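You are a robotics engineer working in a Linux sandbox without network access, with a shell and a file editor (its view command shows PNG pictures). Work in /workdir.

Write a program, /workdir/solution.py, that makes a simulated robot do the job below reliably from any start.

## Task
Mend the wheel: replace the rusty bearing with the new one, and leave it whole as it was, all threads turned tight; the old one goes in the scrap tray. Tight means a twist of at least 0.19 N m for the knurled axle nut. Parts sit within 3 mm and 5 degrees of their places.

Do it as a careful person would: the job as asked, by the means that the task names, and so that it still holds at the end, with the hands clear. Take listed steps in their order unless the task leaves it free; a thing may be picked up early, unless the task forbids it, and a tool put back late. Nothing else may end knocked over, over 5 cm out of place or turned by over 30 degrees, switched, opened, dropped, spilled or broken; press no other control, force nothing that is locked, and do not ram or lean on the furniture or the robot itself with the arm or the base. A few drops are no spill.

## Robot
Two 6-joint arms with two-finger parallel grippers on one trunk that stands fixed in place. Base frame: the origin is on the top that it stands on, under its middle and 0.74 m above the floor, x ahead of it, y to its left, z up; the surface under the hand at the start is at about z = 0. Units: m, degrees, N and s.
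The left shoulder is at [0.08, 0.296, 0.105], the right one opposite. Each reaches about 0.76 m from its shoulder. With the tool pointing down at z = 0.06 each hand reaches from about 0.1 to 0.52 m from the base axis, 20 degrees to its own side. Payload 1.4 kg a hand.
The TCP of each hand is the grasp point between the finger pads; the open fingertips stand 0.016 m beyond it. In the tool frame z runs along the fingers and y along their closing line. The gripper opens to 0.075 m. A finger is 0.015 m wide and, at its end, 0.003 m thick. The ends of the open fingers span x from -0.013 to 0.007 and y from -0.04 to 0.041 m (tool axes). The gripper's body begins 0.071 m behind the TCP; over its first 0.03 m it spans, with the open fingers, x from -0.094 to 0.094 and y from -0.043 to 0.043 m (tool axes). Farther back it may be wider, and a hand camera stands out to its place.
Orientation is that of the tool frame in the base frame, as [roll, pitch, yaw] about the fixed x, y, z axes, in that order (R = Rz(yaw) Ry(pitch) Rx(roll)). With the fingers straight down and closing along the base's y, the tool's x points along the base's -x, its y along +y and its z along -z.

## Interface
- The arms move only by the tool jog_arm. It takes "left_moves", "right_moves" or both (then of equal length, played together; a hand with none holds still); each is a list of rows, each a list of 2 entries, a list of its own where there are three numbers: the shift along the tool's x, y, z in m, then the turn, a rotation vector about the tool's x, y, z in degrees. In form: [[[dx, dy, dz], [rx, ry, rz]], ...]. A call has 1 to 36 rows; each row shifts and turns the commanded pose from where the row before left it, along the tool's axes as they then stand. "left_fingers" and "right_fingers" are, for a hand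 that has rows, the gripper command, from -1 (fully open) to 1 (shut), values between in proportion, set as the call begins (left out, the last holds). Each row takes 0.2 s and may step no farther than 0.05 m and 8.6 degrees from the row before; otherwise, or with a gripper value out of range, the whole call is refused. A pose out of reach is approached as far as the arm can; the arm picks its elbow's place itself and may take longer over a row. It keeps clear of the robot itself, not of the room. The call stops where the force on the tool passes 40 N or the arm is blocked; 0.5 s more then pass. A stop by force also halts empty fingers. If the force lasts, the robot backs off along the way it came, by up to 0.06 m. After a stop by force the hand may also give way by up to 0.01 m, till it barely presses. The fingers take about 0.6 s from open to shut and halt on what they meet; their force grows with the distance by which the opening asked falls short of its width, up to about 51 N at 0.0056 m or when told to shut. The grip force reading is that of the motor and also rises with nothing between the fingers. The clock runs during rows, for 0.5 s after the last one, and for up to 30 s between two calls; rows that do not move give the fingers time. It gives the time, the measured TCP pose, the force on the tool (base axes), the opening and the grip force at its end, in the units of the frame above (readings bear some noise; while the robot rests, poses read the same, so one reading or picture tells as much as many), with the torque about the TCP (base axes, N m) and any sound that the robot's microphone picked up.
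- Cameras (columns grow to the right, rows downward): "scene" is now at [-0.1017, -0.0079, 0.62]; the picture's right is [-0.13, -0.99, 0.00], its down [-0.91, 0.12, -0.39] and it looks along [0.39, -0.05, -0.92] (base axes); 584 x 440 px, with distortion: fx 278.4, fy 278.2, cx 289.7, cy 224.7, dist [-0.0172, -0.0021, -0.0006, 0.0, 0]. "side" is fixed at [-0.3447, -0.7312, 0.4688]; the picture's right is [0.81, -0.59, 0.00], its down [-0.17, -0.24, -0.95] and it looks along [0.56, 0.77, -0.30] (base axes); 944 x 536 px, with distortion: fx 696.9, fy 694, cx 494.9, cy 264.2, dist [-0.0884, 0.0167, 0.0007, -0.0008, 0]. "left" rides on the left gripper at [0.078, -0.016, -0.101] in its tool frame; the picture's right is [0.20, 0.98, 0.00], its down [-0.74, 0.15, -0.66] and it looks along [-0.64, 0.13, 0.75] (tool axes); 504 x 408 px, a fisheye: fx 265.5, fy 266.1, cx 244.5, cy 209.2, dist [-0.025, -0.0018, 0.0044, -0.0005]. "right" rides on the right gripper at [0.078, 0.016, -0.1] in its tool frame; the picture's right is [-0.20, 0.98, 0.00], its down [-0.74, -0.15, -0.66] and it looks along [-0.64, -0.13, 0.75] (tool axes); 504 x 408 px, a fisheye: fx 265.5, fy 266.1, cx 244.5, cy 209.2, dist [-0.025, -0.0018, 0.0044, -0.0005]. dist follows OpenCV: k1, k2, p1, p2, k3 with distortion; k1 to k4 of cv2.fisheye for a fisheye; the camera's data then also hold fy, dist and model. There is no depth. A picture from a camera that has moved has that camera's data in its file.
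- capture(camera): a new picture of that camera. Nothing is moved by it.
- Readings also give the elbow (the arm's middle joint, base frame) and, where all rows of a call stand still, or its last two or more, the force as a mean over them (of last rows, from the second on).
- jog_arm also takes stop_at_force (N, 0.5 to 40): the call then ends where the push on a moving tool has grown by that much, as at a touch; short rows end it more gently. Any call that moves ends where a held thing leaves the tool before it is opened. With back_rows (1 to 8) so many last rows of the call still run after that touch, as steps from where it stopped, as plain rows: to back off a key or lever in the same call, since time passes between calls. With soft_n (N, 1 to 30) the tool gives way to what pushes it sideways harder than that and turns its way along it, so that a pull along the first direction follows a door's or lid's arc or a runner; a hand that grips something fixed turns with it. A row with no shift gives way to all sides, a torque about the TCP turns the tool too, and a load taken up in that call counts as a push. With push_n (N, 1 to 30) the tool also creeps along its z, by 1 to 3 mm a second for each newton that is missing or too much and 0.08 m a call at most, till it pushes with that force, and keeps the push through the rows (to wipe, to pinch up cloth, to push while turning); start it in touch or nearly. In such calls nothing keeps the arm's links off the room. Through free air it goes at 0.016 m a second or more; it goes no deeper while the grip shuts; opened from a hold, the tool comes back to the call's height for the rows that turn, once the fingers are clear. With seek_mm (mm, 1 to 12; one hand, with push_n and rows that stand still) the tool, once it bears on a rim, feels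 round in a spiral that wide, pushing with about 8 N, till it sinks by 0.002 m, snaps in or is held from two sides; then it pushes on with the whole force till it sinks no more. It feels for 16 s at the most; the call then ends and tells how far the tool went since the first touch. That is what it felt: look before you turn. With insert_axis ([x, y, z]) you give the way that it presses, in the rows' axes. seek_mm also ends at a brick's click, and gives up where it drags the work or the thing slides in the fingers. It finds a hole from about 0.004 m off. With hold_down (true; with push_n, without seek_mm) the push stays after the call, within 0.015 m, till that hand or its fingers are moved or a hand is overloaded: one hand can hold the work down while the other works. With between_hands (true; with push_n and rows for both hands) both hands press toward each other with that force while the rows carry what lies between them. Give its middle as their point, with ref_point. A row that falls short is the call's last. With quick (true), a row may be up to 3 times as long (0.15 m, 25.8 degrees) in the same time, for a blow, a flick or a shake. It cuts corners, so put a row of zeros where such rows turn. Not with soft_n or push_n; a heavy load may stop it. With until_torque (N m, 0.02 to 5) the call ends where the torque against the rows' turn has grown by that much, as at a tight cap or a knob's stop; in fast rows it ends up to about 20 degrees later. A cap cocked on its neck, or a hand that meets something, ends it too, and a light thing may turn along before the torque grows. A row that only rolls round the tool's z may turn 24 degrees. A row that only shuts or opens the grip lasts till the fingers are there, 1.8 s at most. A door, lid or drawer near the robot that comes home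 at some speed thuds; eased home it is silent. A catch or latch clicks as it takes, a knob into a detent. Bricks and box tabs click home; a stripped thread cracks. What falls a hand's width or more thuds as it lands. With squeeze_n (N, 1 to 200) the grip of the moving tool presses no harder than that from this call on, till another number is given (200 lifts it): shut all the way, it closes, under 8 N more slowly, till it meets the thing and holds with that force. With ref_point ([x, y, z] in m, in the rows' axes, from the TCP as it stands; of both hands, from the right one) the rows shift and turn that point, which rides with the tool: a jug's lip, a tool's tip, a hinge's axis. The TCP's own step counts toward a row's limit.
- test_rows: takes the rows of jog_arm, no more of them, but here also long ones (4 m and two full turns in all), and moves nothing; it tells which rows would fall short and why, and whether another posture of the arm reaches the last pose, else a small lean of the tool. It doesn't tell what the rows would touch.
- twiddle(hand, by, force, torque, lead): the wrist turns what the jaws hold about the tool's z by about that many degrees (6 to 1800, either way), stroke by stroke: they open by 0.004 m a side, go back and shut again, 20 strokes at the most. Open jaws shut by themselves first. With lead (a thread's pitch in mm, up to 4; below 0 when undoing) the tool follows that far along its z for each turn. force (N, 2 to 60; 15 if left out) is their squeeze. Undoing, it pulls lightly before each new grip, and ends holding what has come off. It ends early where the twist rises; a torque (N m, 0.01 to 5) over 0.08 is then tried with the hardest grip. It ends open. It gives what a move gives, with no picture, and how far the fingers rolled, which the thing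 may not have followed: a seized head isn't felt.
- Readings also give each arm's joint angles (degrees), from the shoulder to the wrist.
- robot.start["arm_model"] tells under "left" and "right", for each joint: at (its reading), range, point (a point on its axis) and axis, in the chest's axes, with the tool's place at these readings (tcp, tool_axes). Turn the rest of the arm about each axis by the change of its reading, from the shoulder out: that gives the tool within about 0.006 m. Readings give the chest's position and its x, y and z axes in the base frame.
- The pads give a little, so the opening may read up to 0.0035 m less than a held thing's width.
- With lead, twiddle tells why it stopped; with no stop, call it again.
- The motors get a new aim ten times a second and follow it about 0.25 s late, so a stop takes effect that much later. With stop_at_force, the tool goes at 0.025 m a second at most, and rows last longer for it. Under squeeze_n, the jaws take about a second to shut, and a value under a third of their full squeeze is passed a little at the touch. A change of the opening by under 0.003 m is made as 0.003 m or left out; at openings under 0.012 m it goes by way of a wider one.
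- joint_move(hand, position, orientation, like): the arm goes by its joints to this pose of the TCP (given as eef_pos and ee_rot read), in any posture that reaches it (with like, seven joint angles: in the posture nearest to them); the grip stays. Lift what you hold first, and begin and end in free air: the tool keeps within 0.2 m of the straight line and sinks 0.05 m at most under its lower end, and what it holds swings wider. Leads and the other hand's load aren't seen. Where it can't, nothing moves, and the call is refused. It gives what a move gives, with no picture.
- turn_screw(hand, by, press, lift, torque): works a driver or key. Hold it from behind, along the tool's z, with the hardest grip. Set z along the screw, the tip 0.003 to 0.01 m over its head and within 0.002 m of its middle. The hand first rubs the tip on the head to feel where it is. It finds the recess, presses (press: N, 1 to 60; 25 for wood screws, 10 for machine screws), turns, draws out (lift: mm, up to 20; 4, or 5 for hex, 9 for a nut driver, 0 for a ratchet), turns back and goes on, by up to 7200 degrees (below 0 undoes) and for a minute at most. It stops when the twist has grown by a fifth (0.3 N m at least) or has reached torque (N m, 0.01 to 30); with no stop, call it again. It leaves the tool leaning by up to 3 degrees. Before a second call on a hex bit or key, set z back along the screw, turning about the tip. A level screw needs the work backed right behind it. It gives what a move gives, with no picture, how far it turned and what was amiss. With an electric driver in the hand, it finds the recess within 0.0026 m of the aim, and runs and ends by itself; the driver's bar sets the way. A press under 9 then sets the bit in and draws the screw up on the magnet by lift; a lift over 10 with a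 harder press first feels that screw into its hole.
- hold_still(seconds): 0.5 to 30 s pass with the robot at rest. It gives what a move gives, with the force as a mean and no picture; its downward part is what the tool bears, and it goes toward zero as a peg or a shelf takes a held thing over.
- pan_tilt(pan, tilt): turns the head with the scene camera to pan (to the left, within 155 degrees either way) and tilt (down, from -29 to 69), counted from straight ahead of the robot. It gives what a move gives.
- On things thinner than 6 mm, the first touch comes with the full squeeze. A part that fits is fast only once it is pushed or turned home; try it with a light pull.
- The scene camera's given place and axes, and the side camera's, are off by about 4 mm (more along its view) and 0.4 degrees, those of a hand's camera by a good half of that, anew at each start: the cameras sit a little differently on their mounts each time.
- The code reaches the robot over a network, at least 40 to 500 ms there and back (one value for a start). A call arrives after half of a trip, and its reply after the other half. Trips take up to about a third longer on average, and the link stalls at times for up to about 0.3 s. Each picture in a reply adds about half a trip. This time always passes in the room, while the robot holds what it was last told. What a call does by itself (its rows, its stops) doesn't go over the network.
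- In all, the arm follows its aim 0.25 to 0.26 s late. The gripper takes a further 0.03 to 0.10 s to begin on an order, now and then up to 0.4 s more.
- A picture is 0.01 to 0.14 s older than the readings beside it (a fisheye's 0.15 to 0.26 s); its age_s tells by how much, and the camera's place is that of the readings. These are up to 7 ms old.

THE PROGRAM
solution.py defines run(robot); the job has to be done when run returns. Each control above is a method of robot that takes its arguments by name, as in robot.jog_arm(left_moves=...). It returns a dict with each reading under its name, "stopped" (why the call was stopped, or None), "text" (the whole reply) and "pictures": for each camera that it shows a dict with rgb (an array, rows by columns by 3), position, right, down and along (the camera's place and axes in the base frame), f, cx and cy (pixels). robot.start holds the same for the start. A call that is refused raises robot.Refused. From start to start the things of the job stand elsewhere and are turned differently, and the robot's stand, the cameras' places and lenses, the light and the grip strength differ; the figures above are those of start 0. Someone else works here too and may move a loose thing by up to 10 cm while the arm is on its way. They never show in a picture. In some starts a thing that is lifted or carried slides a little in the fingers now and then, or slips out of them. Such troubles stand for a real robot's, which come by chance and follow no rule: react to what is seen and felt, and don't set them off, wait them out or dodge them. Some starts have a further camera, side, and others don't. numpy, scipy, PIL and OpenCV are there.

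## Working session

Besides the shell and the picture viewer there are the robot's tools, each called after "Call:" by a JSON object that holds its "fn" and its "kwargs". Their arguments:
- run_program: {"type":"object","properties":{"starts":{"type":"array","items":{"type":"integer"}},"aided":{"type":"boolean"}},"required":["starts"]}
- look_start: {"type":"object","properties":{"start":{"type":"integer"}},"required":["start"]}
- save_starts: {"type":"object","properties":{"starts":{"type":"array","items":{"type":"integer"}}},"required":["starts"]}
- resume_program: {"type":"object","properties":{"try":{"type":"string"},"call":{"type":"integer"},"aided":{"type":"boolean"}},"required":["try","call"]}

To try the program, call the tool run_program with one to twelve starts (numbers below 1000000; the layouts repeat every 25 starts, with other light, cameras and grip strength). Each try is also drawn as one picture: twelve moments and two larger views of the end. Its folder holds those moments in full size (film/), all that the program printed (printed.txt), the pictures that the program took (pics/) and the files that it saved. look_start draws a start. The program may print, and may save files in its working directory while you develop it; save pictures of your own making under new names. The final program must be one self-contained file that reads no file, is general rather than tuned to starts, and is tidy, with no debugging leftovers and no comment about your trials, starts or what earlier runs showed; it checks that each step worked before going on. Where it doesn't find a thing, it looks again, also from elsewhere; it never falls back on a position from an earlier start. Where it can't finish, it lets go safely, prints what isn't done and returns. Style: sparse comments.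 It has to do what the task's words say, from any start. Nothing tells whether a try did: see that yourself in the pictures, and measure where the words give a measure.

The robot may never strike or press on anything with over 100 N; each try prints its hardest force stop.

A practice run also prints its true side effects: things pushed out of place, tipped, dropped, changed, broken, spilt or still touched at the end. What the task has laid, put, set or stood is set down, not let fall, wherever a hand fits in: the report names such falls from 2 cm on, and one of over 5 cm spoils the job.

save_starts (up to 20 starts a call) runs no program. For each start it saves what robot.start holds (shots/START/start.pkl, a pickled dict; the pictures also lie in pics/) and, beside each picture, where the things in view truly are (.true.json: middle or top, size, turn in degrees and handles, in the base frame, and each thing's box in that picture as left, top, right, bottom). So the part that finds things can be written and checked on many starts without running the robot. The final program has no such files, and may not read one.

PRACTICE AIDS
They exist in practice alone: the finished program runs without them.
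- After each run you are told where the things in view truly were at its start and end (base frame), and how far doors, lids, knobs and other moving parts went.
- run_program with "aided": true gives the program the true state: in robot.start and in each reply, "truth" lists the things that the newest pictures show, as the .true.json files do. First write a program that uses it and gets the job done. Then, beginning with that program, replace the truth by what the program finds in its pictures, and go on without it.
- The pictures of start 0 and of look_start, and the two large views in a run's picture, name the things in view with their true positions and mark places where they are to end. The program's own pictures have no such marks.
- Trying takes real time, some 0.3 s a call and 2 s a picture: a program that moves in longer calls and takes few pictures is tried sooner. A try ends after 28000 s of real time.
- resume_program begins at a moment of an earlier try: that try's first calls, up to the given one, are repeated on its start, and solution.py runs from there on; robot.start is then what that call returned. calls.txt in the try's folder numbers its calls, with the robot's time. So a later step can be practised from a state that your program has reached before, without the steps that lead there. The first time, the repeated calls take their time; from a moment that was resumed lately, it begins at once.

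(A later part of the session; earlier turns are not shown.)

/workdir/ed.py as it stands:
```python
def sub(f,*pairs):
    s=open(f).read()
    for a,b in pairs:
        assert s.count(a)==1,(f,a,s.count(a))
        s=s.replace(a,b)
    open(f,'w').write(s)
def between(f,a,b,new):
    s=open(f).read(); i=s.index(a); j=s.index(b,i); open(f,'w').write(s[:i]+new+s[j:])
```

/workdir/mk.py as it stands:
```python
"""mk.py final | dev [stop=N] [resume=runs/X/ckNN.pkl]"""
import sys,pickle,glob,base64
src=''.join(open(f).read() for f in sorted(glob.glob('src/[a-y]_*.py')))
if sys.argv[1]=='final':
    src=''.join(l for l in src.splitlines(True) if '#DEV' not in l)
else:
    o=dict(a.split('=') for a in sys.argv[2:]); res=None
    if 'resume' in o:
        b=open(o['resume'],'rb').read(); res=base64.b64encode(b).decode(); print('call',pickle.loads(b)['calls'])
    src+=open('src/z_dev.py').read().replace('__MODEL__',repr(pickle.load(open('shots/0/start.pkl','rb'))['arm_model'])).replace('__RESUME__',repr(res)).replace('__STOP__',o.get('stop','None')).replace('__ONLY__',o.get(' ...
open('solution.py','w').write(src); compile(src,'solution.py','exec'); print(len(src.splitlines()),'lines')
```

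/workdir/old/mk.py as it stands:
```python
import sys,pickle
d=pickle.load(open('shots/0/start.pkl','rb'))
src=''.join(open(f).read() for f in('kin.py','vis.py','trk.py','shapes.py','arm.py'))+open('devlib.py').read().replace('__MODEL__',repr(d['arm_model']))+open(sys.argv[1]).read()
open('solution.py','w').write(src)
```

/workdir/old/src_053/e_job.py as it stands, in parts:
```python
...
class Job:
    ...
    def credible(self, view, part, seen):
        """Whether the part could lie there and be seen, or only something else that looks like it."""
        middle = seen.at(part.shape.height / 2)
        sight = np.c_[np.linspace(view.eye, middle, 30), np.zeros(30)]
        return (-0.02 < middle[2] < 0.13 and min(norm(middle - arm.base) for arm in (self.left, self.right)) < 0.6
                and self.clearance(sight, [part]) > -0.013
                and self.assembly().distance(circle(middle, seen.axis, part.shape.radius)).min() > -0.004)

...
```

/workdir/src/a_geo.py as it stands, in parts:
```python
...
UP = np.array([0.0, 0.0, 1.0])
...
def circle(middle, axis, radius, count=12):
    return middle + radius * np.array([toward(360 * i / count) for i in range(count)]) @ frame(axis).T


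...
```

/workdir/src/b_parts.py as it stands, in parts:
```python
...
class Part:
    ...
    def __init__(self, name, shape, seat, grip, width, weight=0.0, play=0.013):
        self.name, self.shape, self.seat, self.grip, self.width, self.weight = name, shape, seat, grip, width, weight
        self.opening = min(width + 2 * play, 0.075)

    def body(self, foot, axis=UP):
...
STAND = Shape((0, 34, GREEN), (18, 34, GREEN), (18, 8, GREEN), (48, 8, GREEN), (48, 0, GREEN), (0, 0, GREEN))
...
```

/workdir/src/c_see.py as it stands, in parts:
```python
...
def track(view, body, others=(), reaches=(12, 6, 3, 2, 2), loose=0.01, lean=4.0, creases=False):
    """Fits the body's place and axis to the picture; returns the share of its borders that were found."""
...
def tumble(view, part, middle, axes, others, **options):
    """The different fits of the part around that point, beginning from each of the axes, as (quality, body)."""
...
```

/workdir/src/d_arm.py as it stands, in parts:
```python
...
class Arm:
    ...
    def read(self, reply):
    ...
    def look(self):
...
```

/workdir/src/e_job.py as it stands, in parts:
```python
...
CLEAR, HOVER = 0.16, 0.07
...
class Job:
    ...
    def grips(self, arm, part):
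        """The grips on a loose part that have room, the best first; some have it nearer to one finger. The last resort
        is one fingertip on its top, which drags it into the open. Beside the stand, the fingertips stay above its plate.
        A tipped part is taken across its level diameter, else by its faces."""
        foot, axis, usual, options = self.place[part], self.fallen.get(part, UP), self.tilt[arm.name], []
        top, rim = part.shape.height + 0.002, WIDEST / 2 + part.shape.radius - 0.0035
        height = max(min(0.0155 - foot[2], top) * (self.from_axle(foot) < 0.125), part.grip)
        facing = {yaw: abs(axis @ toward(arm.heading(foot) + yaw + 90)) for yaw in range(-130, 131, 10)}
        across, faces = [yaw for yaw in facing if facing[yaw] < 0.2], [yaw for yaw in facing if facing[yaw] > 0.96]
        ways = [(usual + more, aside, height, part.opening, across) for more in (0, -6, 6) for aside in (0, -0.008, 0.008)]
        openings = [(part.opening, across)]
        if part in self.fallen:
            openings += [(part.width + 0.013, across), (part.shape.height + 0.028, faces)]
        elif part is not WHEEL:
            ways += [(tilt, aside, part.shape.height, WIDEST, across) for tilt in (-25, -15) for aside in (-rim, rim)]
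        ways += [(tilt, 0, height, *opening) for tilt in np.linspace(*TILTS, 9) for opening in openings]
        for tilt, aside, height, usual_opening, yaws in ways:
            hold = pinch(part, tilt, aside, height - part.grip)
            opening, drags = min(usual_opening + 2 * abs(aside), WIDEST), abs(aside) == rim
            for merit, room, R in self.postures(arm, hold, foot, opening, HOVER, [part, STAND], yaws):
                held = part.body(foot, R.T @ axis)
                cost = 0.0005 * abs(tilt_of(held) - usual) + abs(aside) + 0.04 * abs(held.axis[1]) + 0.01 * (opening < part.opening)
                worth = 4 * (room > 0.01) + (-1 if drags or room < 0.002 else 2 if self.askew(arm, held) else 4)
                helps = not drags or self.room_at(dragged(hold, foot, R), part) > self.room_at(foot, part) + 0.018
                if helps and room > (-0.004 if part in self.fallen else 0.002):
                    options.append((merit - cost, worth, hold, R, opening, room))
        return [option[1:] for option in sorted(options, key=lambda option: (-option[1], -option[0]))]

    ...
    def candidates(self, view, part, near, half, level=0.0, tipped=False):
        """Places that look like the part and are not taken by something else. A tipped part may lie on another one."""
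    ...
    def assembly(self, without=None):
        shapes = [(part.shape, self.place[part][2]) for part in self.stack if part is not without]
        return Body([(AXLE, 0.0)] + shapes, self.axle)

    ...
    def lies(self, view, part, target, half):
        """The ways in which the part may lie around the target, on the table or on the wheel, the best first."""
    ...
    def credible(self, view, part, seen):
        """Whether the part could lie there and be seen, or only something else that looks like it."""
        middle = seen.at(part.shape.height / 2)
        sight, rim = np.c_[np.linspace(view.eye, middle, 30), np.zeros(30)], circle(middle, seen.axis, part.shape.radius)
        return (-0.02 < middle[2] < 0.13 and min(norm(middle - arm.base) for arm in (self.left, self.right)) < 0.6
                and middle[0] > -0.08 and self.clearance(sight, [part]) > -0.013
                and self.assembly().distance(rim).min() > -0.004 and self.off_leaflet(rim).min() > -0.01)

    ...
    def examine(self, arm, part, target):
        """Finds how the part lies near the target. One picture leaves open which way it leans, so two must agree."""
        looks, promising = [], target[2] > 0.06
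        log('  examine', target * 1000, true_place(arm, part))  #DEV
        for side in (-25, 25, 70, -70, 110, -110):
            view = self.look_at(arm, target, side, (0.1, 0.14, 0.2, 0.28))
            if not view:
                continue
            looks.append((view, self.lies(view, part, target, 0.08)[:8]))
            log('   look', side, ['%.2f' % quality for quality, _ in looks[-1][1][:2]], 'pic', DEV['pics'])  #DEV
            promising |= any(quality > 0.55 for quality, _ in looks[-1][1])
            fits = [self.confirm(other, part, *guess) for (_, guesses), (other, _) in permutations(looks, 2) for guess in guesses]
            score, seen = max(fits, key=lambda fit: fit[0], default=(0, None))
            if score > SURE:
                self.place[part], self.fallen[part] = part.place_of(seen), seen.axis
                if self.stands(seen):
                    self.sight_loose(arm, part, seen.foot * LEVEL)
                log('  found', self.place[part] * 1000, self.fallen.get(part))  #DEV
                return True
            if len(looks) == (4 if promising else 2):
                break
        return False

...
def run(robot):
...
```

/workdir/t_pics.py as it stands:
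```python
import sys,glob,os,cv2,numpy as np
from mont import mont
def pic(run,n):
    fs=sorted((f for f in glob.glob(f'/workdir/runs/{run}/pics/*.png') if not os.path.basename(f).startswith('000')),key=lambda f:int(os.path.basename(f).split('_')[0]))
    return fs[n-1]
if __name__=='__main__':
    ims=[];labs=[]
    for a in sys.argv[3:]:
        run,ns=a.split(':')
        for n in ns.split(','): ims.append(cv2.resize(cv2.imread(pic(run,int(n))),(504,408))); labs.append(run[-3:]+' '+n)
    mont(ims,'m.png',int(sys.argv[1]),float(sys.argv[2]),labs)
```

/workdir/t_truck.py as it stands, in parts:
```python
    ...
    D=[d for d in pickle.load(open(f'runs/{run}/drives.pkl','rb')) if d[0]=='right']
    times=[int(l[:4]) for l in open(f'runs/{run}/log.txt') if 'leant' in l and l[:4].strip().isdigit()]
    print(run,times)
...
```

```bash
cd /workdir; cp -r src old/src_061; grep DROP runs/*/log.txt | sed 's/runs\///; s/\/log.txt//; s/array//g; s/from.*to//; s/axle.*//' | grep "cap\|nut\|wheel" | cut -c1-110; echo; grep -l "slipped out" runs/0[345]*/log.txt | while read f; do grep -H "slipped out" $f | grep -v "test drop" | cut -c1-100; done
```

```text
032_start1:  87 DROP before cap TRUE [409 413  63] t1 y-2
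032_start1:  97 DROP cap  [(([ 5., 44., 91.]), 64)] pic 24
032_start1: 348 DROP FAILED the cap could not be put in its place
032_start13:  87 DROP before cap TRUE [291 382  70] t0 y7
032_start13:  97 DROP cap  [(([58., 82.,  9.]), 0)] pic 24
032_start13: 192 DROP before cap TRUE [290 381  70] t0 y119
032_start13: 203 DROP cap  [(([ -8., 117.,  15.]), 90)] pic 46
032_start13: 319 DROP before cap TRUE [315 391  66] t1 y97
032_start13: 329 DROP cap  [(([-72.,  63.,   9.]), 180)] pic 75
032_start13: 430 DROP FAILED the cap could not be put in its place
032_start23: 109 DROP before cap TRUE [293 377  70] t0 y-1
032_start23: 121 DROP cap  [(([ 1., 72., 16.]), 32)] pic 24
032_start23: 235 DROP FAILED the cap could not be put in its place
032_start3:  94 DROP before cap TRUE [268 409  70] t0 y7
032_start3: 104 DROP cap  [(([76.,  9.,  9.]), 180)] pic 24
032_start3: 279 DROP FAILED the cap could not be put in its place
032_start5:  88 DROP before cap TRUE [234 447  68] t1 y13
032_start5:  98 DROP cap  [(([-24.,  29.,  89.]), 125)] pic 24
032_start5: 259 DROP FAILED the cap could not be put in its place
032_start7: 119 DROP before cap TRUE [264 410  67] t1 y-21
032_start7: 129 DROP cap  [(([-12., 460.,  15.]), 90)] pic 32
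032_start7: 226 DROP FAILED the cap could not be put in its place
052_start12:  80 DROP cap  [(([290., 422.,   9.]), 0)] 
052_start12: 356 DROP nut  [(([268., 215.,   8.]), 0)] 
052_start14:  70 DROP cap  [(([296., 308.,   9.]), 0)] 
052_start14: 322 DROP nut  [(([264., 224.,   8.]), 0)] 
052_start15:  75 DROP cap  [(([284., 231.,   9.]), 0)] 
052_start15: 332 DROP nut  [(([233., 136.,   8.]), 0)] 
052_start20:  85 DROP cap  [(([289., 278.,   9.]), 0)] 
052_start20: 371 DROP nut  [(([288., 390.,   8.]), 0)] 
052_start21:  82 DROP cap  [(([309., 337.,   9.]), 0)] 
052_start21: 406 DROP nut  [(([335., 380.,   8.]), 0)] 
052_start8:  67 DROP cap  [(([306., 308.,   9.]), 0)] 
052_start8: 320 DROP nut  [(([246., 161.,   8.]), 0)] 
054_start126: 845 DROP nut  [(([285., 209.,   8.]), 0)] 
054_start126:1137 DROP cap  [(([251., 191.,   9.]), 0)] 
054_start128: 840 DROP nut  [(([233.,  80.,   8.]), 0)] 
054_start128:1298 DROP cap  [(([294., 424.,   9.]), 0)] 
054_start130:1085 DROP nut  [(([274., 271.,   8.]), 0)] 
054_start130:1660 DROP cap  [(([284., 351.,   9.]), 0)] 
054_start132: 811 DROP nut  [(([223., 147.,  13.]), 29)] 
054_start141: 943 DROP nut  [(([243., 128.,   8.]), 0)] 
054_start141:1350 DROP cap  [(([286., 395.,   9.]), 0)] 

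runs/031_start17/log.txt:outer bearing: the outer bearing slipped out
runs/031_start29/log.txt:nut: the nut slipped out
runs/031_start44/log.txt:rusty bearing: the rusty bearing slipped out
runs/031_start47/log.txt:collar: the collar slipped out
runs/032_start13/log.txt:nut: the nut slipped out
runs/032_start7/log.txt:cap: the cap slipped out
runs/033_start13/log.txt:wheel: the wheel slipped out
runs/033_start2/log.txt:rusty bearing: the rusty bearing slipped out
runs/043_start43/log.txt:the new bearing slipped out
runs/043_start43/log.txt:new bearing: the new bearing slipped out
runs/046_start17/log.txt:new bearing: the new bearing slipped out
runs/051_start18/log.txt:new bearing: the new bearing slipped out
runs/052_start12/log.txt:outer bearing: the outer bearing slipped out
runs/052_start12/log.txt:wheel: the wheel slipped out
runs/053_start108/log.txt:rusty bearing: the rusty bearing slipped out
runs/053_start109/log.txt:new bearing: the new bearing slipped out
runs/053_start111/log.txt:rusty bearing: the rusty bearing slipped out
runs/054_start135/log.txt:outer bearing: the outer bearing slipped out
```

```bash
cd /workdir; python3 mk.py dev undo=5,14 stop=15
```

```text
1814 lines
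```

Call:
{"fn": "run_program", "kwargs": {"starts": [150,152,153,156,159,161], "aided": true}}

```text
start 150: the program ran to its end; ended at 693 s after 382 calls; force stops 0; side effects: none; picture: runs/062_start150/film.png
truly, at the start (base frame, m): bearing middle [0.041, -0.127, 0.008], turned -161.0 degrees; sack truck wheel middle [0.165, 0.05, 0.071], turned -90.0 degrees; bearing middle [0.165, 0.05, 0.1], turned -90.0 degrees; spacer collar middle [0.165, 0.05, 0.113], turned -90.0 degrees; knurled axle nut middle [0.165, 0.05, 0.127], turned -90.0 degrees; hub cap middle [0.165, 0.05, 0.144], turned -90.0 degrees; scrap tray inside top [0.26, -0.22, 0.004], turned -90.0 degrees; leaflet middle [0.397, 0.095, 0.133], turned -91.0 degrees; scrap tray middle [0.26, -0.22, 0.018], turned -90.0 degrees; deadbolt middle [0.665, -0.01, 0.01], turned -11.0 degrees
truly, at the end (base frame, m): bearing middle [0.041, -0.127, 0.008], turned -161.0 degrees; sack truck wheel middle [0.283, 0.199, 0.028], turned -7.0 degrees; bearing middle [0.264, 0.514, 0.008], turned 22.0 degrees; spacer collar middle [0.364, 0.489, 0.005], turned 8.0 degrees; knurled axle nut middle [0.263, 0.422, 0.008], turned -36.0 degrees; hub cap middle [0.34, 0.409, 0.009], turned -2.0 degrees; rusty bearing middle [0.165, 0.05, 0.042], turned -91.0 degrees; scrap tray inside top [0.26, -0.22, 0.004], turned -90.0 degrees; scrap tray middle [0.26, -0.22, 0.018], turned -90.0 degrees; bolt keep middle [0.315, 0.75, 0.012], turned -86.0 degrees
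truly, parts that move: way bar (green end pushed in: it drives in; red: o slides from -5 (shut) to 5 (open) mm: 5 at the start, 5 to 5 on the way, 5 at the end; electric cross screwdriver shaft turns from 0 (shut) to 360 (open) degrees: -0 at the start, -0 to -0 on the way, -0 at the end
wheel: test drop
wheel: the left hand camera does not find the wheel
wheel: the right hand camera does not find the wheel
wheel: the left hand camera does not find the wheel
wheel: the right hand camera does not find the wheel
Stopped: the wheel could not be put in its place. Not done: taking off the wheel, laying the cap rea

start 152: the program ran to its end; ended at 984 s after 553 calls; force stops 0; side effects: none; picture: runs/062_start152/film.png
truly, at the start (base frame, m): bearing middle [0.111, -0.098, 0.008], turned -143.0 degrees; sack truck wheel middle [0.165, 0.05, 0.071], turned -90.0 degrees; bearing middle [0.165, 0.05, 0.1], turned -90.0 degrees; spacer collar middle [0.165, 0.05, 0.113], turned -90.0 degrees; knurled axle nut middle [0.165, 0.05, 0.127], turned -90.0 degrees; hub cap middle [0.165, 0.05, 0.144], turned -90.0 degrees; scrap tray inside top [0.26, -0.22, 0.004], turned -90.0 degrees; scrap tray middle [0.26, -0.22, 0.018], turned -90.0 degrees; leaflet middle [0.466, 0.005, 0.133], turned -87.0 degrees
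truly, at the end (base frame, m): bearing middle [0.165, 0.05, 0.042], turned 149.0 degrees; sack truck wheel middle [0.198, 0.396, 0.028], turned 12.0 degrees; bearing middle [0.365, 0.494, 0.008], turned 15.0 degrees; spacer collar middle [0.288, 0.444, 0.005], turned 13.0 degrees; knurled axle nut middle [0.374, 0.4, 0.008], turned -89.0 degrees; hub cap middle [0.289, 0.37, 0.009], turned -3.0 degrees; rusty bearing middle [0.26, -0.226, 0.012], turned -42.0 degrees; scrap tray inside top [0.26, -0.22, 0.004], turned -90.0 degrees; scrap tray middle [0.26, -0.22, 0.018], turned -90.0 degrees; bolt keep middle [0.315, 0.75, 0.012], turned -86.0 degrees; leaflet middle [0.466, 0.005, 0.133], turned -87.0 degrees
truly, parts that move: way bar (green end pushed in: it drives in; red: o slides from -5 (shut) to 5 (open) mm: 5 at the start, 5 to 5 on the way, 5 at the end; electric cross screwdriver shaft turns from 0 (shut) to 360 (open) degrees: -0 at the start, -0 to -0 on the way, -0 at the end
wheel: test drop
wheel: test drop
wheel: the left hand camera does not find the wheel
wheel: the right hand camera does not find the wheel
wheel: the left hand camera does not find the wheel
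wheel: the right hand camera does not find the wheel
Stopped: the wheel could not be put in its place. Not done: fitting the wheel, fitting the outer bea

start 153: the program ran to its end; ended at 962 s after 557 calls; force stops 0; side effects: none; picture: runs/062_start153/film.png
truly, at the start (base frame, m): bearing middle [0.121, -0.193, 0.008], turned 81.0 degrees; sack truck wheel middle [0.165, 0.0, 0.071], turned -90.0 degrees; bearing middle [0.165, 0.0, 0.1], turned -90.0 degrees; spacer collar middle [0.165, 0.0, 0.113], turned -90.0 degrees; knurled axle nut middle [0.165, 0.0, 0.127], turned -90.0 degrees; hub cap middle [0.165, 0.0, 0.144], turned -90.0 degrees; scrap tray inside top [0.26, -0.27, 0.004], turned -90.0 degrees; scrap tray middle [0.26, -0.27, 0.018], turned -90.0 degrees; leaflet middle [0.413, 0.108, 0.133], turned -85.0 degrees; deadbolt middle [0.665, -0.06, 0.01], turned -11.0 degrees; bolt keep middle [0.315, 0.7, 0.012], turned -86.0 degrees
truly, at the end (base frame, m): sack truck wheel middle [0.122, -0.045, 0.074], turned -26.0 degrees; bearing middle [0.283, 0.538, 0.008], turned 26.0 degrees; spacer collar middle [0.219, 0.468, 0.005], turned 26.0 degrees; knurled axle nut middle [0.33, 0.469, 0.008], turned 18.0 degrees; hub cap middle [0.27, 0.404, 0.009], turned 6.0 degrees; rusty bearing middle [0.253, -0.268, 0.012], turned -37.0 degrees; scrap tray inside top [0.26, -0.27, 0.004], turned -90.0 degrees; scrap tray middle [0.26, -0.27, 0.018], turned -90.0 degrees; lock cover middle [0.305, 0.84, 0.007], turned -90.0 degrees; leaflet middle [0.413, 0.108, 0.133], turned -85.0 degrees
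truly, parts that move: way bar (green end pushed in: it drives in; red: o slides from -5 (shut) to 5 (open) mm: 5 at the start, 5 to 5 on the way, 5 at the end; electric cross screwdriver shaft turns from 0 (shut) to 360 (open) degrees: -0 at the start, -0 to -0 on the way, -0 at the end
wheel: test drop
wheel: test drop
wheel: the left hand camera does not find the wheel
wheel: the right hand camera does not find the wheel
wheel: the left hand camera does not find the wheel
wheel: the right hand camera does not find the wheel
Stopped: the wheel could not be put in its place. Not done: fitting the wheel, fitting the outer bea

start 156: the program ran to its end; ended at 998 s after 530 calls; force stops 0; side effects: none; picture: runs/062_start156/film.png
truly, at the start (base frame, m): bearing middle [0.245, -0.038, 0.008], turned -126.0 degrees; sack truck wheel middle [0.165, 0.05, 0.071], turned -90.0 degrees; bearing middle [0.165, 0.05, 0.1], turned -90.0 degrees; spacer collar middle [0.165, 0.05, 0.113], turned -90.0 degrees; knurled axle nut middle [0.165, 0.05, 0.127], turned -90.0 degrees; hub cap middle [0.165, 0.05, 0.144], turned -90.0 degrees; scrap tray inside top [0.26, -0.22, 0.004], turned -90.0 degrees; scrap tray middle [0.26, -0.22, 0.018], turned -90.0 degrees; leaflet middle [0.459, 0.046, 0.133], turned -94.0 degrees; deadbolt middle [0.665, -0.01, 0.01], turned -11.0 degrees
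truly, at the end (base frame, m): bearing middle [0.165, 0.05, 0.042], turned -115.0 degrees; sack truck wheel middle [0.251, 0.261, 0.029], turned -61.0 degrees; bearing middle [0.349, 0.21, 0.008], turned -173.0 degrees; spacer collar middle [0.307, 0.46, 0.005], turned 14.0 degrees; knurled axle nut middle [0.37, 0.403, 0.008], turned 19.0 degrees; hub cap middle [0.258, 0.303, 0.013], turned 23.0 degrees; rusty bearing middle [0.258, -0.219, 0.012], turned -136.0 degrees; scrap tray inside top [0.26, -0.22, 0.004], turned -90.0 degrees; scrap tray middle [0.26, -0.22, 0.018], turned -90.0 degrees; bolt keep middle [0.315, 0.75, 0.012], turned -86.0 degrees; leaflet middle [0.459, 0.046, 0.133], turned -94.0 degrees
truly, parts that move: way bar (green end pushed in: it drives in; red: o slides from -5 (shut) to 5 (open) mm: 5 at the start, 5 to 5 on the way, 5 at the end; electric cross screwdriver shaft turns from 0 (shut) to 360 (open) degrees: -0 at the start, -0 to -0 on the way, -0 at the end
outer bearing: the outer bearing slipped out
wheel: test drop
wheel: test drop
wheel: the left hand camera does not find the wheel
wheel: the right hand camera does not find the wheel
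wheel: the left hand camera does not find the wheel
wheel: the right hand camera does not find the wheel
Stopped: the wheel could not be put in its place. Not done: fitting the wheel, fitting the outer bea

start 159: the program ran to its end; ended at 753 s after 445 calls; force stops 0; side effects: none; picture: runs/062_start159/film.png
truly, at the start (base frame, m): bearing middle [0.169, -0.07, 0.008], turned -69.0 degrees; sack truck wheel middle [0.165, 0.05, 0.071], turned -90.0 degrees; bearing middle [0.165, 0.05, 0.1], turned -90.0 degrees; spacer collar middle [0.165, 0.05, 0.113], turned -90.0 degrees; knurled axle nut middle [0.165, 0.05, 0.127], turned -90.0 degrees; hub cap middle [0.165, 0.05, 0.144], turned -90.0 degrees; scrap tray inside top [0.26, -0.22, 0.004], turned -90.0 degrees; scrap tray middle [0.26, -0.22, 0.018], turned -90.0 degrees; leaflet middle [0.436, 0.118, 0.133], turned -84.0 degrees; deadbolt middle [0.665, -0.01, 0.01], turned -11.0 degrees
truly, at the end (base frame, m): bearing middle [0.169, -0.07, 0.008], turned -69.0 degrees; sack truck wheel middle [0.227, 0.444, 0.03], turned 23.0 degrees; bearing middle [0.303, 0.564, 0.008], turned 29.0 degrees; spacer collar middle [0.299, 0.48, 0.005], turned 20.0 degrees; knurled axle nut middle [0.364, 0.428, 0.008], turned 26.0 degrees; hub cap middle [0.287, 0.385, 0.009], turned 2.0 degrees; rusty bearing middle [0.165, 0.05, 0.042], turned -90.0 degrees; scrap tray inside top [0.26, -0.22, 0.004], turned -90.0 degrees; scrap tray middle [0.26, -0.22, 0.018], turned -90.0 degrees; bolt keep middle [0.315, 0.75, 0.012], turned -86.0 degrees
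truly, parts that move: way bar (green end pushed in: it drives in; red: o slides from -5 (shut) to 5 (open) mm: 5 at the start, 5 to 5 on the way, 5 at the end; electric cross screwdriver shaft turns from 0 (shut) to 360 (open) degrees: -0 at the start, -0 to -0 on the way, -0 at the end
wheel: test drop
wheel: the left hand camera does not find the wheel
wheel: the right hand camera does not find the wheel
wheel: the left hand camera does not find the wheel
wheel: the right hand camera does not find the wheel
Stopped: the wheel could not be put in its place. Not done: taking off the wheel, laying the cap rea

start 161: the program ran to its end; ended at 943 s after 500 calls; force stops 0; side effects: none; picture: runs/062_start161/film.png
truly, at the start (base frame, m): bearing middle [0.249, -0.055, 0.008], turned -153.0 degrees; sack truck wheel middle [0.165, 0.05, 0.071], turned -90.0 degrees; bearing middle [0.165, 0.05, 0.1], turned -90.0 degrees; spacer collar middle [0.165, 0.05, 0.113], turned -90.0 degrees; knurled axle nut middle [0.165, 0.05, 0.127], turned -90.0 degrees; hub cap middle [0.165, 0.05, 0.144], turned -90.0 degrees; scrap tray inside top [0.26, -0.22, 0.004], turned -90.0 degrees; scrap tray middle [0.26, -0.22, 0.018], turned -90.0 degrees; leaflet middle [0.429, 0.111, 0.133], turned -99.0 degrees; deadbolt middle [0.665, -0.01, 0.01], turned -11.0 degrees
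truly, at the end (base frame, m): bearing middle [0.165, 0.05, 0.042], turned -21.0 degrees; sack truck wheel middle [0.31, 0.126, 0.028], turned 109.0 degrees; bearing middle [0.274, 0.538, 0.008], turned 51.0 degrees; spacer collar middle [0.248, 0.463, 0.005], turned 18.0 degrees; knurled axle nut middle [0.346, 0.45, 0.008], turned -21.0 degrees; hub cap middle [0.717, 0.411, 0.009], turned 138.0 degrees; rusty bearing middle [0.26, -0.227, 0.012], turned -46.0 degrees; scrap tray inside top [0.26, -0.22, 0.004], turned -90.0 degrees; scrap tray middle [0.26, -0.22, 0.018], turned -90.0 degrees; bolt keep middle [0.315, 0.75, 0.012], turned -86.0 degrees
truly, parts that move: way bar (green end pushed in: it drives in; red: o slides from -5 (shut) to 5 (open) mm: 5 at the start, 5 to 5 on the way, 5 at the end; electric cross screwdriver shaft turns from 0 (shut) to 360 (open) degrees: -0 at the start, -0 to -0 on the way, -0 at the end
wheel: test drop
wheel: test drop
wheel: the left hand camera does not find the wheel
wheel: the right hand camera does not find the wheel
wheel: the left hand camera does not find the wheel
wheel: the right hand camera does not find the wheel
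Stopped: the wheel could not be put in its place. Not done: fitting the wheel, fitting the outer bea
```

```bash
cd /workdir; for s in 150 152 153 161; do echo == $s; grep -A28 DROP runs/062_start$s/log.txt | grep -v "route\|  try\|settle\|fit base" | cut -c1-150 | head -42; done
```

```text
== 150
 424 DROP wheel from [229.7 134.4 165.9] to [(array([283., 199.,  28.]), 0)] axle 0.05 pic 75
wheel: test drop
 429   sweep [229.7 134.4   0. ] True
 435   sweep [159.9 104.1   0. ] True
 442   sweep [265.4 221.3   0. ] True
 449   sweep [160.  52.   0.] True
 449   sweep [ 3.1 87.6  0. ] False
 460   sweep [265.4 378.9   0. ] True
 468   sweep [ 277.9 -127.6    0. ] True
 471   sweep [508.1 128.1   0. ] True
 477   sweep [159.9 496.1   0. ] True
 485   sweep [ -64.2 -163.5    0. ] True
== 152
 411 DROP wheel from [238.3 579.6  72.4] to [(array([246., 566.,  28.]), 0)] axle 0.05 pic 73
wheel: test drop
 419   sweep [238.3 579.6   0. ] True
 419   promise 0.54
 419   examine [231.8 577.3  41.1] TRUE [246 566   0] t0 y34
 426    look -25 ['0.45'] pic 76
 433    look 25 ['0.42'] pic 77
 433    lie 0.45 0.66 score 0.56 lean 2 to -84 [231.5 576.6  28.8]
 433    lie 0.42 0.41 score 0.44 lean 5 to -123 [228.9 574.3  28.4]
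 433   fit wheel q=0.87 [ 0.6 -0.4  0.3] [ 0.9 -0.2] pic 78
 433   found [235.  576.7   0. ] None
 433 === step 6 laying the cap ready call 255 real 702
 438 === step 7 laying the nut ready call 256 real 703
 439 === step 8 laying the collar ready call 257 real 704
 440 === step 9 laying the outer bearing ready call 258 real 705
 440 === step 10 making room call 259 real 706
 443 === step 11 scrapping the rusty bearing call 261 real 708
 450   fit axle q=0.60 [-0.1  0.4  1.1] [-0.3  0.5] pic 79
 450   on axle rusty bearing q=0.86 [ 0.  -0.  34.3] seat 34.0 lean 0.1
 453   fit axle q=0.75 [-1.8  0.3 -1.6] [0.2 0. ] pic 81
 458   grip rusty bearing gap 40.2 50.1 TRUE [165  50  34] t0 y-90
 463   fit hold q=0.80 [ 0.5 -0.7  1.4] [1.4 0.3] pic 83
--
 572 DROP wheel from [189.9 405.5 161.7] to [(array([198., 396.,  28.]), 0)] axle 0.05 pic 107
wheel: test drop
 577   sweep [189.9 405.5   0. ] True
 583   sweep [265.2 378.8   0. ] True
 583   promise 0.70
 583   examine [193.6 399.2  41. ] TRUE [198 396   0] t0 y12
 589    look -25 ['0.45', '0.43'] pic 111
 597    look 25 ['0.43', '0.43'] pic 112
 597    lie 0.45 0.44 score 0.45 lean 5 to -145 [190.8 401.4  28.8]
 597    lie 0.43 0.45 score 0.47 lean 5 to -139 [190.9 401.4  28.6]
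 597    lie 0.43 0.43 score 0.46 lean 5 to -138 [190.4 401.2  28.1]
 597    lie 0.43 0.43 score 0.46 lean 5 to -138 [190.3 401.1  28.2]
 603   sweep [159.7 496.    0. ] True
 614   sweep [265.2 221.2   0. ] True
 622   sweep [  2.9 512.5   0. ] True
 632   sweep [159.7 104.    0. ] True
 642   sweep [507.9 472.    0. ] True
 645   sweep [277.7 727.7   0. ] True
== 153
 436 DROP wheel from [248.  461.4 115.6] to [(array([240., 465.,  38.]), 2)] axle 0.0 pic 79
wheel: test drop
 442   sweep [248.  461.4   0. ] True
 450   sweep [265.5 378.9   0. ] True
 450   promise 0.75
 450   examine [250.7 460.6  51.2] TRUE [240 465  10] t2 y22
 456    look -25 ['0.43', '0.43'] pic 83
 464    look 25 ['0.44', '0.42'] pic 84
 464    lie 0.43 0.71 score 0.57 lean 2 to -7 [246.9 460.9  37. ]
 464    lie 0.43 0.72 score 0.57 lean 2 to -5 [247.  460.9  37. ]
 464    lie 0.44 0.43 score 0.45 lean 3 to -119 [246.  458.7  37.8]
 464    lie 0.42 0.43 score 0.45 lean 3 to -120 [246.  458.8  37.8]
 464   fit wheel fallen 0 q=0.70 [ 0.5 -0.   0. ] [0.5 0.2] pic 86
 464   found [247.9 460.8   9. ] [ 0. -0.  1.]
 471   approach [247.9 460.8   9. ] [ 2.3 -0.3  0.1 -0.7  1.1 -1.2]
 471   chose tilt 15 yaw 0 aside 0 room 28 passing 49 grade 13
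 475   fit wheel q=0.91 [ 1.1  0.8 -0. ] [2.3 0.3] pic 87
 477   fit wheel q=0.87 [-1.4 -1.4  1.4] [1.4 0.1] pic 88
 481   grip wheel gap 53.0 59.7 TRUE [240 465  10] t2 y22
 485   fit hold q=0.85 [ 2.   0.4 -1.2] [-0.8 -0.4] pic 90
 488   fit hold q=0.78 [-0.3  0.1 -0.2] [-0.  -0.4] pic 91
--
 642 DROP wheel from [170.7  11.6 166.8] to [(array([153.,  18., 145.]), 56)] axle 0.0 pic 122
wheel: test drop
 647   on axle wheel q=0.09 [ 0.7  6.4 41.8] seat 43.0 lean 0.4
 647   on axle wheel q=0.07 [ 4.6  5.9 51. ] seat 43.0 lean 0.2
 647   on axle wheel q=0.10 [ -5.    4.7 113.2] seat 43.0 lean 0.6
 647   on axle wheel q=0.10 [ -3.3   3.5 125.7] seat 43.0 lean 0.9
 650   sweep [170.7  11.6   0. ] True
 664   sweep [164.   0.   0.] True
 674   sweep [160.  104.1   0. ] True
 684   sweep [ 278.  -127.6    0. ] True
 684   sweep [ 3.2 87.6  0. ] False
== 161
 467 DROP wheel from [197.8 396.2 159.7] to [(array([374., 497.,  30.]), 175)] axle 0.05 pic 77
wheel: test drop
 472   sweep [197.8 396.2   0. ] True
 478   sweep [265.3 378.9   0. ] True
 478   promise 0.57
 478   examine [380.  482.7  37. ] TRUE [374 497   2] t175 y111
 484    look -25 ['0.45', '0.44'] pic 81
 492    look 25 ['0.44', '0.44'] pic 82
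 492    lie 0.45 0.67 score 0.57 lean 5 to 47 [376.9 483.9  27.9]
 492    lie 0.44 0.67 score 0.56 lean 5 to 47 [376.9 483.9  27.9]
 492    lie 0.44 0.43 score 0.47 lean 2 to 37 [375.4 482.5  30. ]
 492    lie 0.44 0.42 score 0.47 lean 2 to 38 [375.5 482.5  30. ]
 492   fit wheel q=0.97 [3.3 3.2 0. ] [4.2 3.9] pic 83
 492   found [399.8 504.3   0. ] None
 492 === step 6 laying the cap ready call 273 real 774
 498 === step 7 laying the nut ready call 274 real 775
 498 === step 8 laying the collar ready call 275 real 776
 499 === step 9 laying the outer bearing ready call 276 real 777
 500 === step 10 making room call 277 real 778
 504 === step 11 scrapping the rusty bearing call 279 real 781
 510   fit axle q=0.75 [-2.6  1.4  1.2] [0.3 0.1] pic 84
 510   on axle rusty bearing q=1.00 [-0.3  0.2 34.9] seat 34.0 lean 0.0
 515   fit axle q=0.80 [-1.7  2.3 -1.4] [-0.1 -0.1] pic 86
--
 657 DROP wheel from [170.7 178.7 160.5] to [(array([310., 126.,  28.]), 0)] axle 0.05 pic 112
wheel: test drop
 661   sweep [170.7 178.7   0. ] False
 663   sweep [159.8 104.1   0. ] True
 667   sweep [265.3 221.3   0. ] True
 671   sweep [160.  52.   0.] True
 671   sweep [ 3.  87.6  0. ] False
 680   sweep [265.3 378.9   0. ] True
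 686   sweep [159.8 496.1   0. ] True
 695   sweep [ 277.8 -127.6    0. ] True
 700   sweep [508.  128.1   0. ] True
 710   sweep [  3.  512.6   0. ] True
 721   sweep [ -64.3 -163.5    0. ] True
```

```bash
cd /workdir; cat t_lies2.py; cat trk.py | head -40; grep -n "creases\|, True)" src/e_job.py src/c_see.py | cut -c1-170
```

```text
exec(open('/workdir/rp.py').read().split("if __name__")[0])
import off,time
from t_pics import pic as picfile
def views(run,ns):
    T=load(run); t=[t for t in T if t['pic']>=ns[0]][0]
    out=[]
    for n in ns:
        pic=loadpic(picfile(run,n)); v=off.View(pic,t['gain'])
        near=min(T,key=lambda t:norm(t['eye']-v.eye)+0.01*abs(t['pic']-n)+0.1*norm(t['R']-v.R))
        v.hidden=np.unpackbits(near['hidden']).reshape(v.hidden.shape)
        if abs(near['pic']-n)<3 and norm(near['eye']-v.eye)<0.03: v.eye,v.R=near['eye'],near['R']
        else: print('  raw pose',n)
        out.append(v)
    return out
def run(name,layout,part,ns,target,stack,loose,half=0.08):
    job=off.mkjob(layout); job.place={}; job.stack=[getattr(off,p) for p in stack]; part=getattr(off,part)
    for p in job.stack: job.place[p]=job.axle+p.seat*UP
    for p,f in loose.items(): job.place[getattr(off,p)]=np.array(f)/1000
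    V=views(name,ns); target=np.array(target)/1000; print(name,part.name)
    for v in V:
        t0=time.time(); L=job.lies(v,part,target,half); print('  %.1fs'%(time.time()-t0))
        for q,g in L[:4]:
            txt=''
            for o in V:
                if o is not v:
                    s=part.body(g.foot,g.axis); q2=off.track(o,s,[job.assembly()],(12,6,3,2,2),0.005,5,True)
                    txt='second %.2f score %.2f'%(q2,(q+q2)/2-0.5*norm(s.axis-g.axis))
            print('    %.2f lean %.0f to %.0f'%(q,g.lean,heading_of(g.axis)),g.at(part.shape.height/2)*1000,txt)
if __name__=='__main__':
    run('054_start138',13,'OUTER',[159,160],(253,530,0),['SPARE','WHEEL'],dict(CAP=(282,376,0),NUT=(353,434,0),COLLAR=(240,448,0)))
    run('054_start138',13,'OUTER',[162],(253,530,0),['SPARE','WHEEL'],dict(CAP=(282,376,0),NUT=(353,434,0),COLLAR=(240,448,0)),0.25)
    run('054_start135',10,'COLLAR',[159,160],(325,403,0),['SPARE','WHEEL','OUTER'],dict(CAP=(288,400,0),NUT=(379,445,0)),0.25)
    run('054_start144',19,'COLLAR',[148,150],(166,102,90),['SPARE','WHEEL','OUTER'],{})
    run('054_start144',19,'COLLAR',[170,172],(166,102,90),['SPARE','WHEEL','OUTER'],{})
    run('052_start15',15,'OUTER',[83,84],(289,288,0),['RUSTY','WHEEL'],dict(COLLAR=(289,282,0),SPARE=(133,-99,0)),0.25)

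RED, DARK, STEEL, BLUE, GOLD, GREEN, RUST, NONE = range(8)


class Shape:
    """A turned part: its outline as (radius, height, material) in mm, height from its foot."""

    def __init__(self, *outline):
        pts = np.array(outline, float)
        self.a, self.b = pts[:-1, :2] / 1000, pts[1:, :2] / 1000
        self.mat = pts[:-1, 2].astype(int)
        self.radius, self.height = self.a.max(0)

    def cast(self, o, d):
        (r0, z0), (r1, z1) = self.a.T, self.b.T
        flat = np.abs(z1 - z0) < 1e-9
        k = (r1 - r0) / np.where(flat, 1, z1 - z0)
        dz = np.where(np.abs(d[:, 2:]) < 1e-9, 1e-9, d[:, 2:])
        dd, od, oo = (d[:, :2] ** 2).sum(1, keepdims=True), d[:, :2] @ o[:2, None], o[:2] @ o[:2]
        m = r0 + k * (o[2] - z0)
        A, B, C = dd - (k * dz) ** 2, od - m * k * dz, oo - m * m
        with np.errstate(invalid='ignore', divide='ignore'):
            root = np.sqrt(B * B - A * C)
            best = np.full(A.shape, np.inf)
            for t in ((-B - root) / A, (-B + root) / A):
                z = o[2] + t * dz
                best = np.where(~flat & (t > 0) & ((z - z0) * (z - z1) <= 0), np.minimum(best, t), best)
            t = (z0 - o[2]) / dz
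            r = np.sqrt(oo + 2 * t * od + t * t * dd)
            best = np.where(flat & (t > 0) & ((r - r0) * (r - r1) <= 0), t, best)
        return best.min(1), self.mat[best.argmin(1)]

    def contour(self, eye, spacing):
        """Points and tangents of all circles and of the flanks' outlines as seen from eye."""
        P, T = [], []
        for (r0, z0), (r1, z1) in zip(self.a, self.b):
            if r0 > 0:
                a = np.linspace(0, 2 * np.pi, int(np.clip(2 * np.pi * r0 / spacing, 16, 120)), endpoint=False)
                P.append(np.c_[r0 * np.cos(a), r0 * np.sin(a), np.full(len(a), z0)])
                T.append(np.c_[-np.sin(a), np.cos(a), 0 * a])
src/e_job.py:317:        quality = track(arm.look(), seen, [self.assembly()], (20, 10, 5, 3, 2, 2)[2 * placed:], 0.003 if placed else 0.01, 5, True)
src/e_job.py:350:            for foot in self.candidates(view, part, target, half, 0.085 * (target[2] > 0.06), True)[:4]:
src/e_job.py:366:        again = track(view, seen, [self.assembly()], (12, 6, 3, 2, 2), 0.005, 5, True)
src/c_see.py:148:def borders(view, body, others, creases):
src/c_see.py:158:    keep = np.where(a != b, depth < 0.004, creases & (depth < 0.001))
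src/c_see.py:184:def track(view, body, others=(), reaches=(12, 6, 3, 2, 2), loose=0.01, lean=4.0, creases=False):
src/c_see.py:191:        P, n, a, b = borders(view, body, others, creases)
src/c_see.py:211:    whole = creases * 2.5 * body.shapes[0][0].radius / view.pixel(body.centre)
src/c_see.py:224:        quality = track(view, seen, others, creases=True, **options)
```

```bash
cd /workdir; python3 - <<'E'
from ed import sub
sub('src/e_job.py',
 ("""        quality = track(arm.look(), seen, [self.assembly()], (20, 10, 5, 3, 2, 2)[2 * placed:], 0.003 if placed else 0.01, 5, True)
""","""        reaches, loose = ((5, 3, 2, 2), 0.003) if placed else ((20, 10, 5, 3, 2, 2), 0.01)
        quality = track(arm.look(), seen, [self.assembly()], reaches, loose, 5, part.small)
"""),
 ("(12, 6, 3, 2, 2), 0.005, 5, True)","(12, 6, 3, 2, 2), 0.005, 5, part.small)"),
 ("""            for foot in self.candidates(view, part, target, half, 0.085 * (target[2] > 0.06), True)[:4]:
                fits += tumble(view, part, foot + 0.012 * UP, axes, others, reaches=(16, 8, 4, 3, 2, 2), loose=0.02, lean=20)
""","""            for foot in self.candidates(view, part, target, half, 0.085 * (target[2] > 0.06), True)[:4]:
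                middle = foot + max(0.012, part.shape.height / 2) * UP
                fits += tumble(view, part, middle, axes, others, reaches=(16, 8, 4, 3, 2, 2), loose=0.02, lean=20)
"""),
 ("self.lies(view, part, target, 0.08)[:8]","self.lies(view, part, target, 0.06 + part.shape.radius)[:8]"))
sub('src/c_see.py',("creases=True, **options","creases=part.small, **options"))
sub('src/b_parts.py',("        self.opening = min(width + 2 * play, 0.075)\n","        self.opening, self.small = min(width + 2 * play, 0.075), shape.radius < 0.03\n"))
E
cat > t_wheel.py <<'E'
exec(open('/workdir/t_lies2.py').read().split("if __name__")[0])
run('062_start150',0,'WHEEL',[76,77,78],(230,134,0),['RUSTY'],{},0.25)
run('062_start152',2,'WHEEL',[111,112],(194,399,0),['SPARE'],{},0.14)
run('062_start153',3,'WHEEL',[123,124,125,126],(170,11,0),['SPARE'],{},0.25)
run('062_start161',11,'WHEEL',[113,114,115],(170,178,0),['SPARE'],{},0.25)
E
python3 t_wheel.py 2>&1 | cut -c1-110; python3 t_pics.py 4 0.7 062_start150:76,77,78,79 062_start153:123,124,125,126 062_start161:113,114,115,116
```

```text
Traceback (most recent call last):
  File "/workdir/t_wheel.py", line 1, in <module>
    exec(open('/workdir/t_lies2.py').read().split("if __name__")[0])
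    ~~~~^^^^^^^^^^^^^^^^^^^^^^^^^^^^^^^^^^^^^^^^^^^^^^^^^^^^^^^^^^^^
  File "<string>", line 1
    exec(open('/workdir/rp.py').read().split("
                                             ^
SyntaxError: unterminated string literal (detected at line 1)
```

View /workdir/m.png

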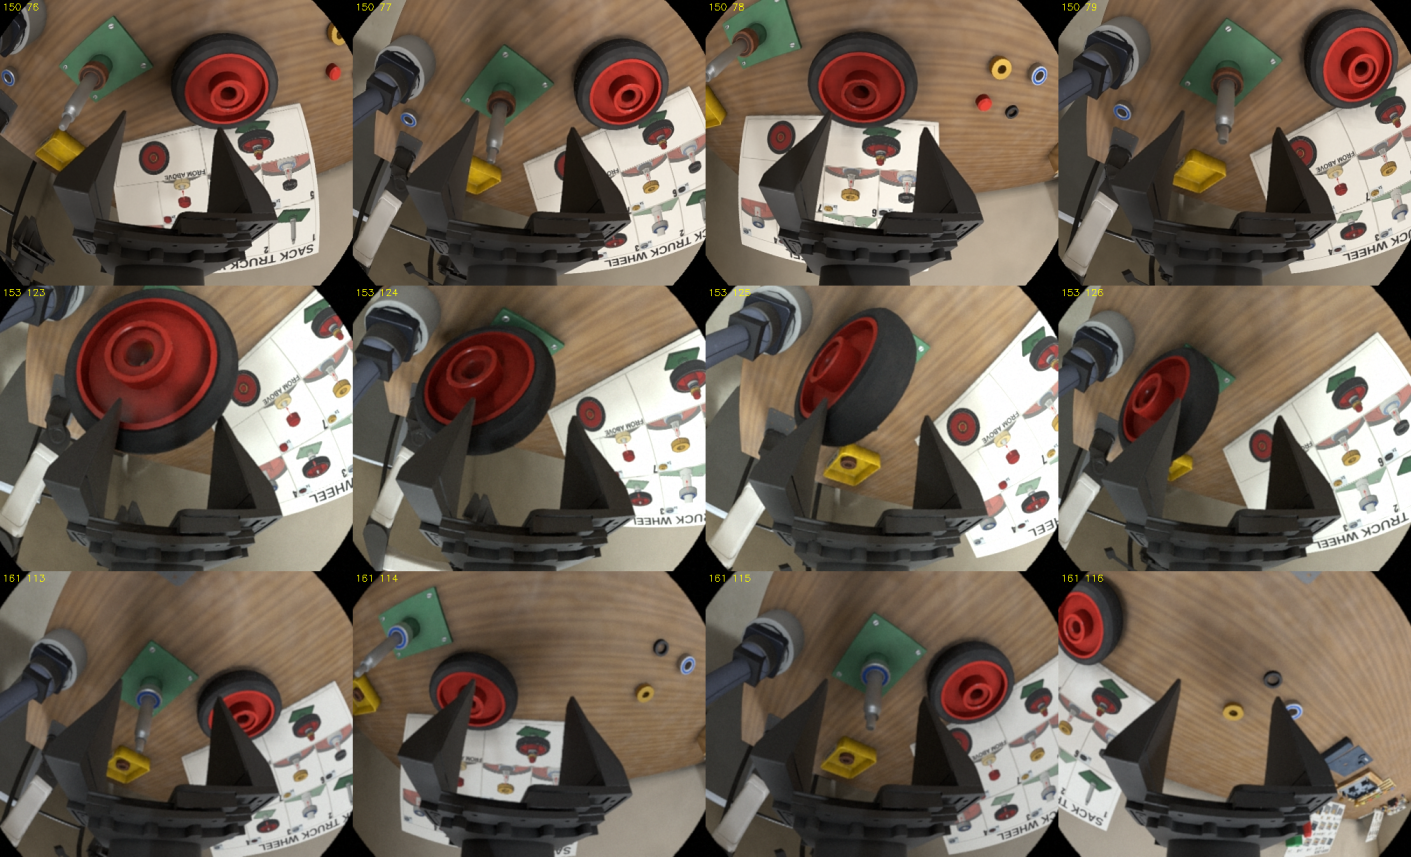

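```bash
cd /workdir; sed -i '1s/.*/from t_lies2 import */' t_wheel.py; python3 t_wheel.py 2>&1 | cut -c1-110; grep -h survey runs/062_start1{50,61}/log.txt | cut -c1-250
```

```text
062_start150 wheel
  2.6s
    0.54 lean 71 to 173 [289.2 194.4  31.2] second 0.35 score 0.35
  2.6s
    0.49 lean 84 to 175 [292.  192.1  35.2] second 0.18 score 0.30
  2.6s
    0.54 lean 68 to 159 [287.  194.   28.8] second 0.18 score 0.33
    0.43 lean 48 to 156 [276.  199.2  25.3] second 0.19 score 0.30
062_start152 wheel
  2.8s
    0.88 lean 1 to 26 [193.  402.9  27.8] second 0.69 score 0.78
    0.88 lean 1 to 25 [193.1 402.9  27.7] second 0.70 score 0.78
    0.88 lean 1 to 24 [193.  402.9  27.8] second 0.70 score 0.78
    0.53 lean 62 to -159 [196.3 404.1  28.6] second 0.15 score 0.32
  2.7s
    0.87 lean 0 to 55 [193.1 404.4  27.2] second 0.71 score 0.78
    0.85 lean 0 to 55 [193.  404.3  27.3] second 0.71 score 0.77
    0.54 lean 63 to -109 [194.4 407.7  28.3] second 0.12 score 0.32
062_start153 wheel
  9.2s
  8.7s
    0.84 lean 90 to 130 [114.7  26.1  83.5] second 0.13 score 0.46
    0.84 lean 90 to 130 [114.7  26.1  83.6] second 0.12 score 0.46
    0.60 lean 90 to 130 [114.9  25.1  82.4] second 0.13 score 0.33
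    0.54 lean 90 to -51 [115.6  23.7  80.1] second 0.11 score 0.32
  6.1s
    0.87 lean 76 to 161 [112.2  10.4  87.9] second 0.33 score 0.58
    0.51 lean 70 to -171 [  94.4 -213.1   32.1] second 0.14 score 0.28
  6.1s
    0.94 lean 75 to 156 [114.3  22.4  83.9] second 0.38 score 0.63
  raw pose 113
  raw pose 114
062_start161 wheel
  2.0s
  2.1s
    0.46 lean 65 to 139 [300.4 129.   21.6] second 0.05 score 0.25
    0.45 lean 65 to 139 [300.4 128.7  21.6] second 0.06 score 0.25
    0.42 lean 66 to 139 [300.  129.6  22.4] second 0.05 score 0.23
  0.1s
  16 survey [160.  52.   0.] (array([ 0.3, -0.2,  0. ]), 90) (array([0.3, 0.1, 0. ]), 0) [ 0.  -0.1  0. ]
  18 survey [160.  52.   0.] (array([ 0.3, -0.2,  0. ]), 90) (array([0.3, 0.1, 0. ]), -8) [ 0.2 -0.1  0. ]
```

```bash
cd /workdir; python3 - <<'E'
from ed import sub
sub('src/e_job.py',
 ("""        sight, rim = np.c_[np.linspace(view.eye, middle, 30), np.zeros(30)], circle(middle, seen.axis, part.shape.radius)
""","""        sight = np.c_[np.linspace(view.eye, middle, 30), np.zeros(30)]
        rim = circle(middle, seen.axis, min(part.shape.radius, 0.021))
"""),
 ("""        for tilt, aside, height, usual_opening, yaws in ways:
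""","""        skip = [STAND, part] if part.small or axis[2] > 0.95 else [STAND]
        for tilt, aside, height, usual_opening, yaws in ways:
"""),
 ("opening, HOVER, [part, STAND], yaws)","opening, HOVER, skip, yaws)"))
E
python3 t_wheel.py 2>&1 | cut -c1-110 | grep -A2 "s$\|wheel" | head -50;  python3 mk.py dev undo=5,14 stop=15
```

```text
062_start150 wheel
  2.6s
    0.90 lean 1 to -33 [282.2 195.3  27.6] second 0.71 score 0.80
    0.90 lean 1 to -36 [282.1 195.3  27.7] second 0.71 score 0.80
--
  2.5s
    0.96 lean 1 to -19 [282.2 192.9  29.2] second 0.72 score 0.83
    0.96 lean 1 to -23 [282.2 192.9  29.2] second 0.72 score 0.83
--
  2.5s
    0.97 lean 1 to -41 [280.7 196.4  26. ] second 0.74 score 0.85
    0.97 lean 1 to -38 [280.7 196.4  26. ] second 0.74 score 0.85
--
062_start152 wheel
  2.7s
    0.88 lean 1 to 26 [193.  402.9  27.8] second 0.69 score 0.78
    0.88 lean 1 to 25 [193.1 402.9  27.7] second 0.70 score 0.78
--
  2.7s
    0.87 lean 0 to 55 [193.1 404.4  27.2] second 0.71 score 0.78
    0.85 lean 0 to 55 [193.  404.3  27.3] second 0.71 score 0.77
--
062_start153 wheel
  9.1s
  8.9s
    0.84 lean 90 to 130 [114.7  26.1  83.5] second 0.13 score 0.46
    0.84 lean 90 to 130 [114.7  26.1  83.6] second 0.12 score 0.46
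--
  6.3s
    0.87 lean 76 to 161 [112.2  10.4  87.9] second 0.33 score 0.58
    0.51 lean 70 to -171 [  94.4 -213.1   32.1] second 0.14 score 0.28
  6.2s
    0.94 lean 75 to 156 [114.3  22.4  83.9] second 0.38 score 0.63
  raw pose 113
--
062_start161 wheel
  2.1s
    0.94 lean 1 to -26 [305.9 126.2  21.1] second 0.08 score 0.50
  2.2s
    1.00 lean 1 to 16 [304.  124.7  21.1] second 0.08 score 0.53
    0.99 lean 1 to 15 [303.9 124.8  21.3] second 0.08 score 0.53
--
  0.0s
1818 lines
```

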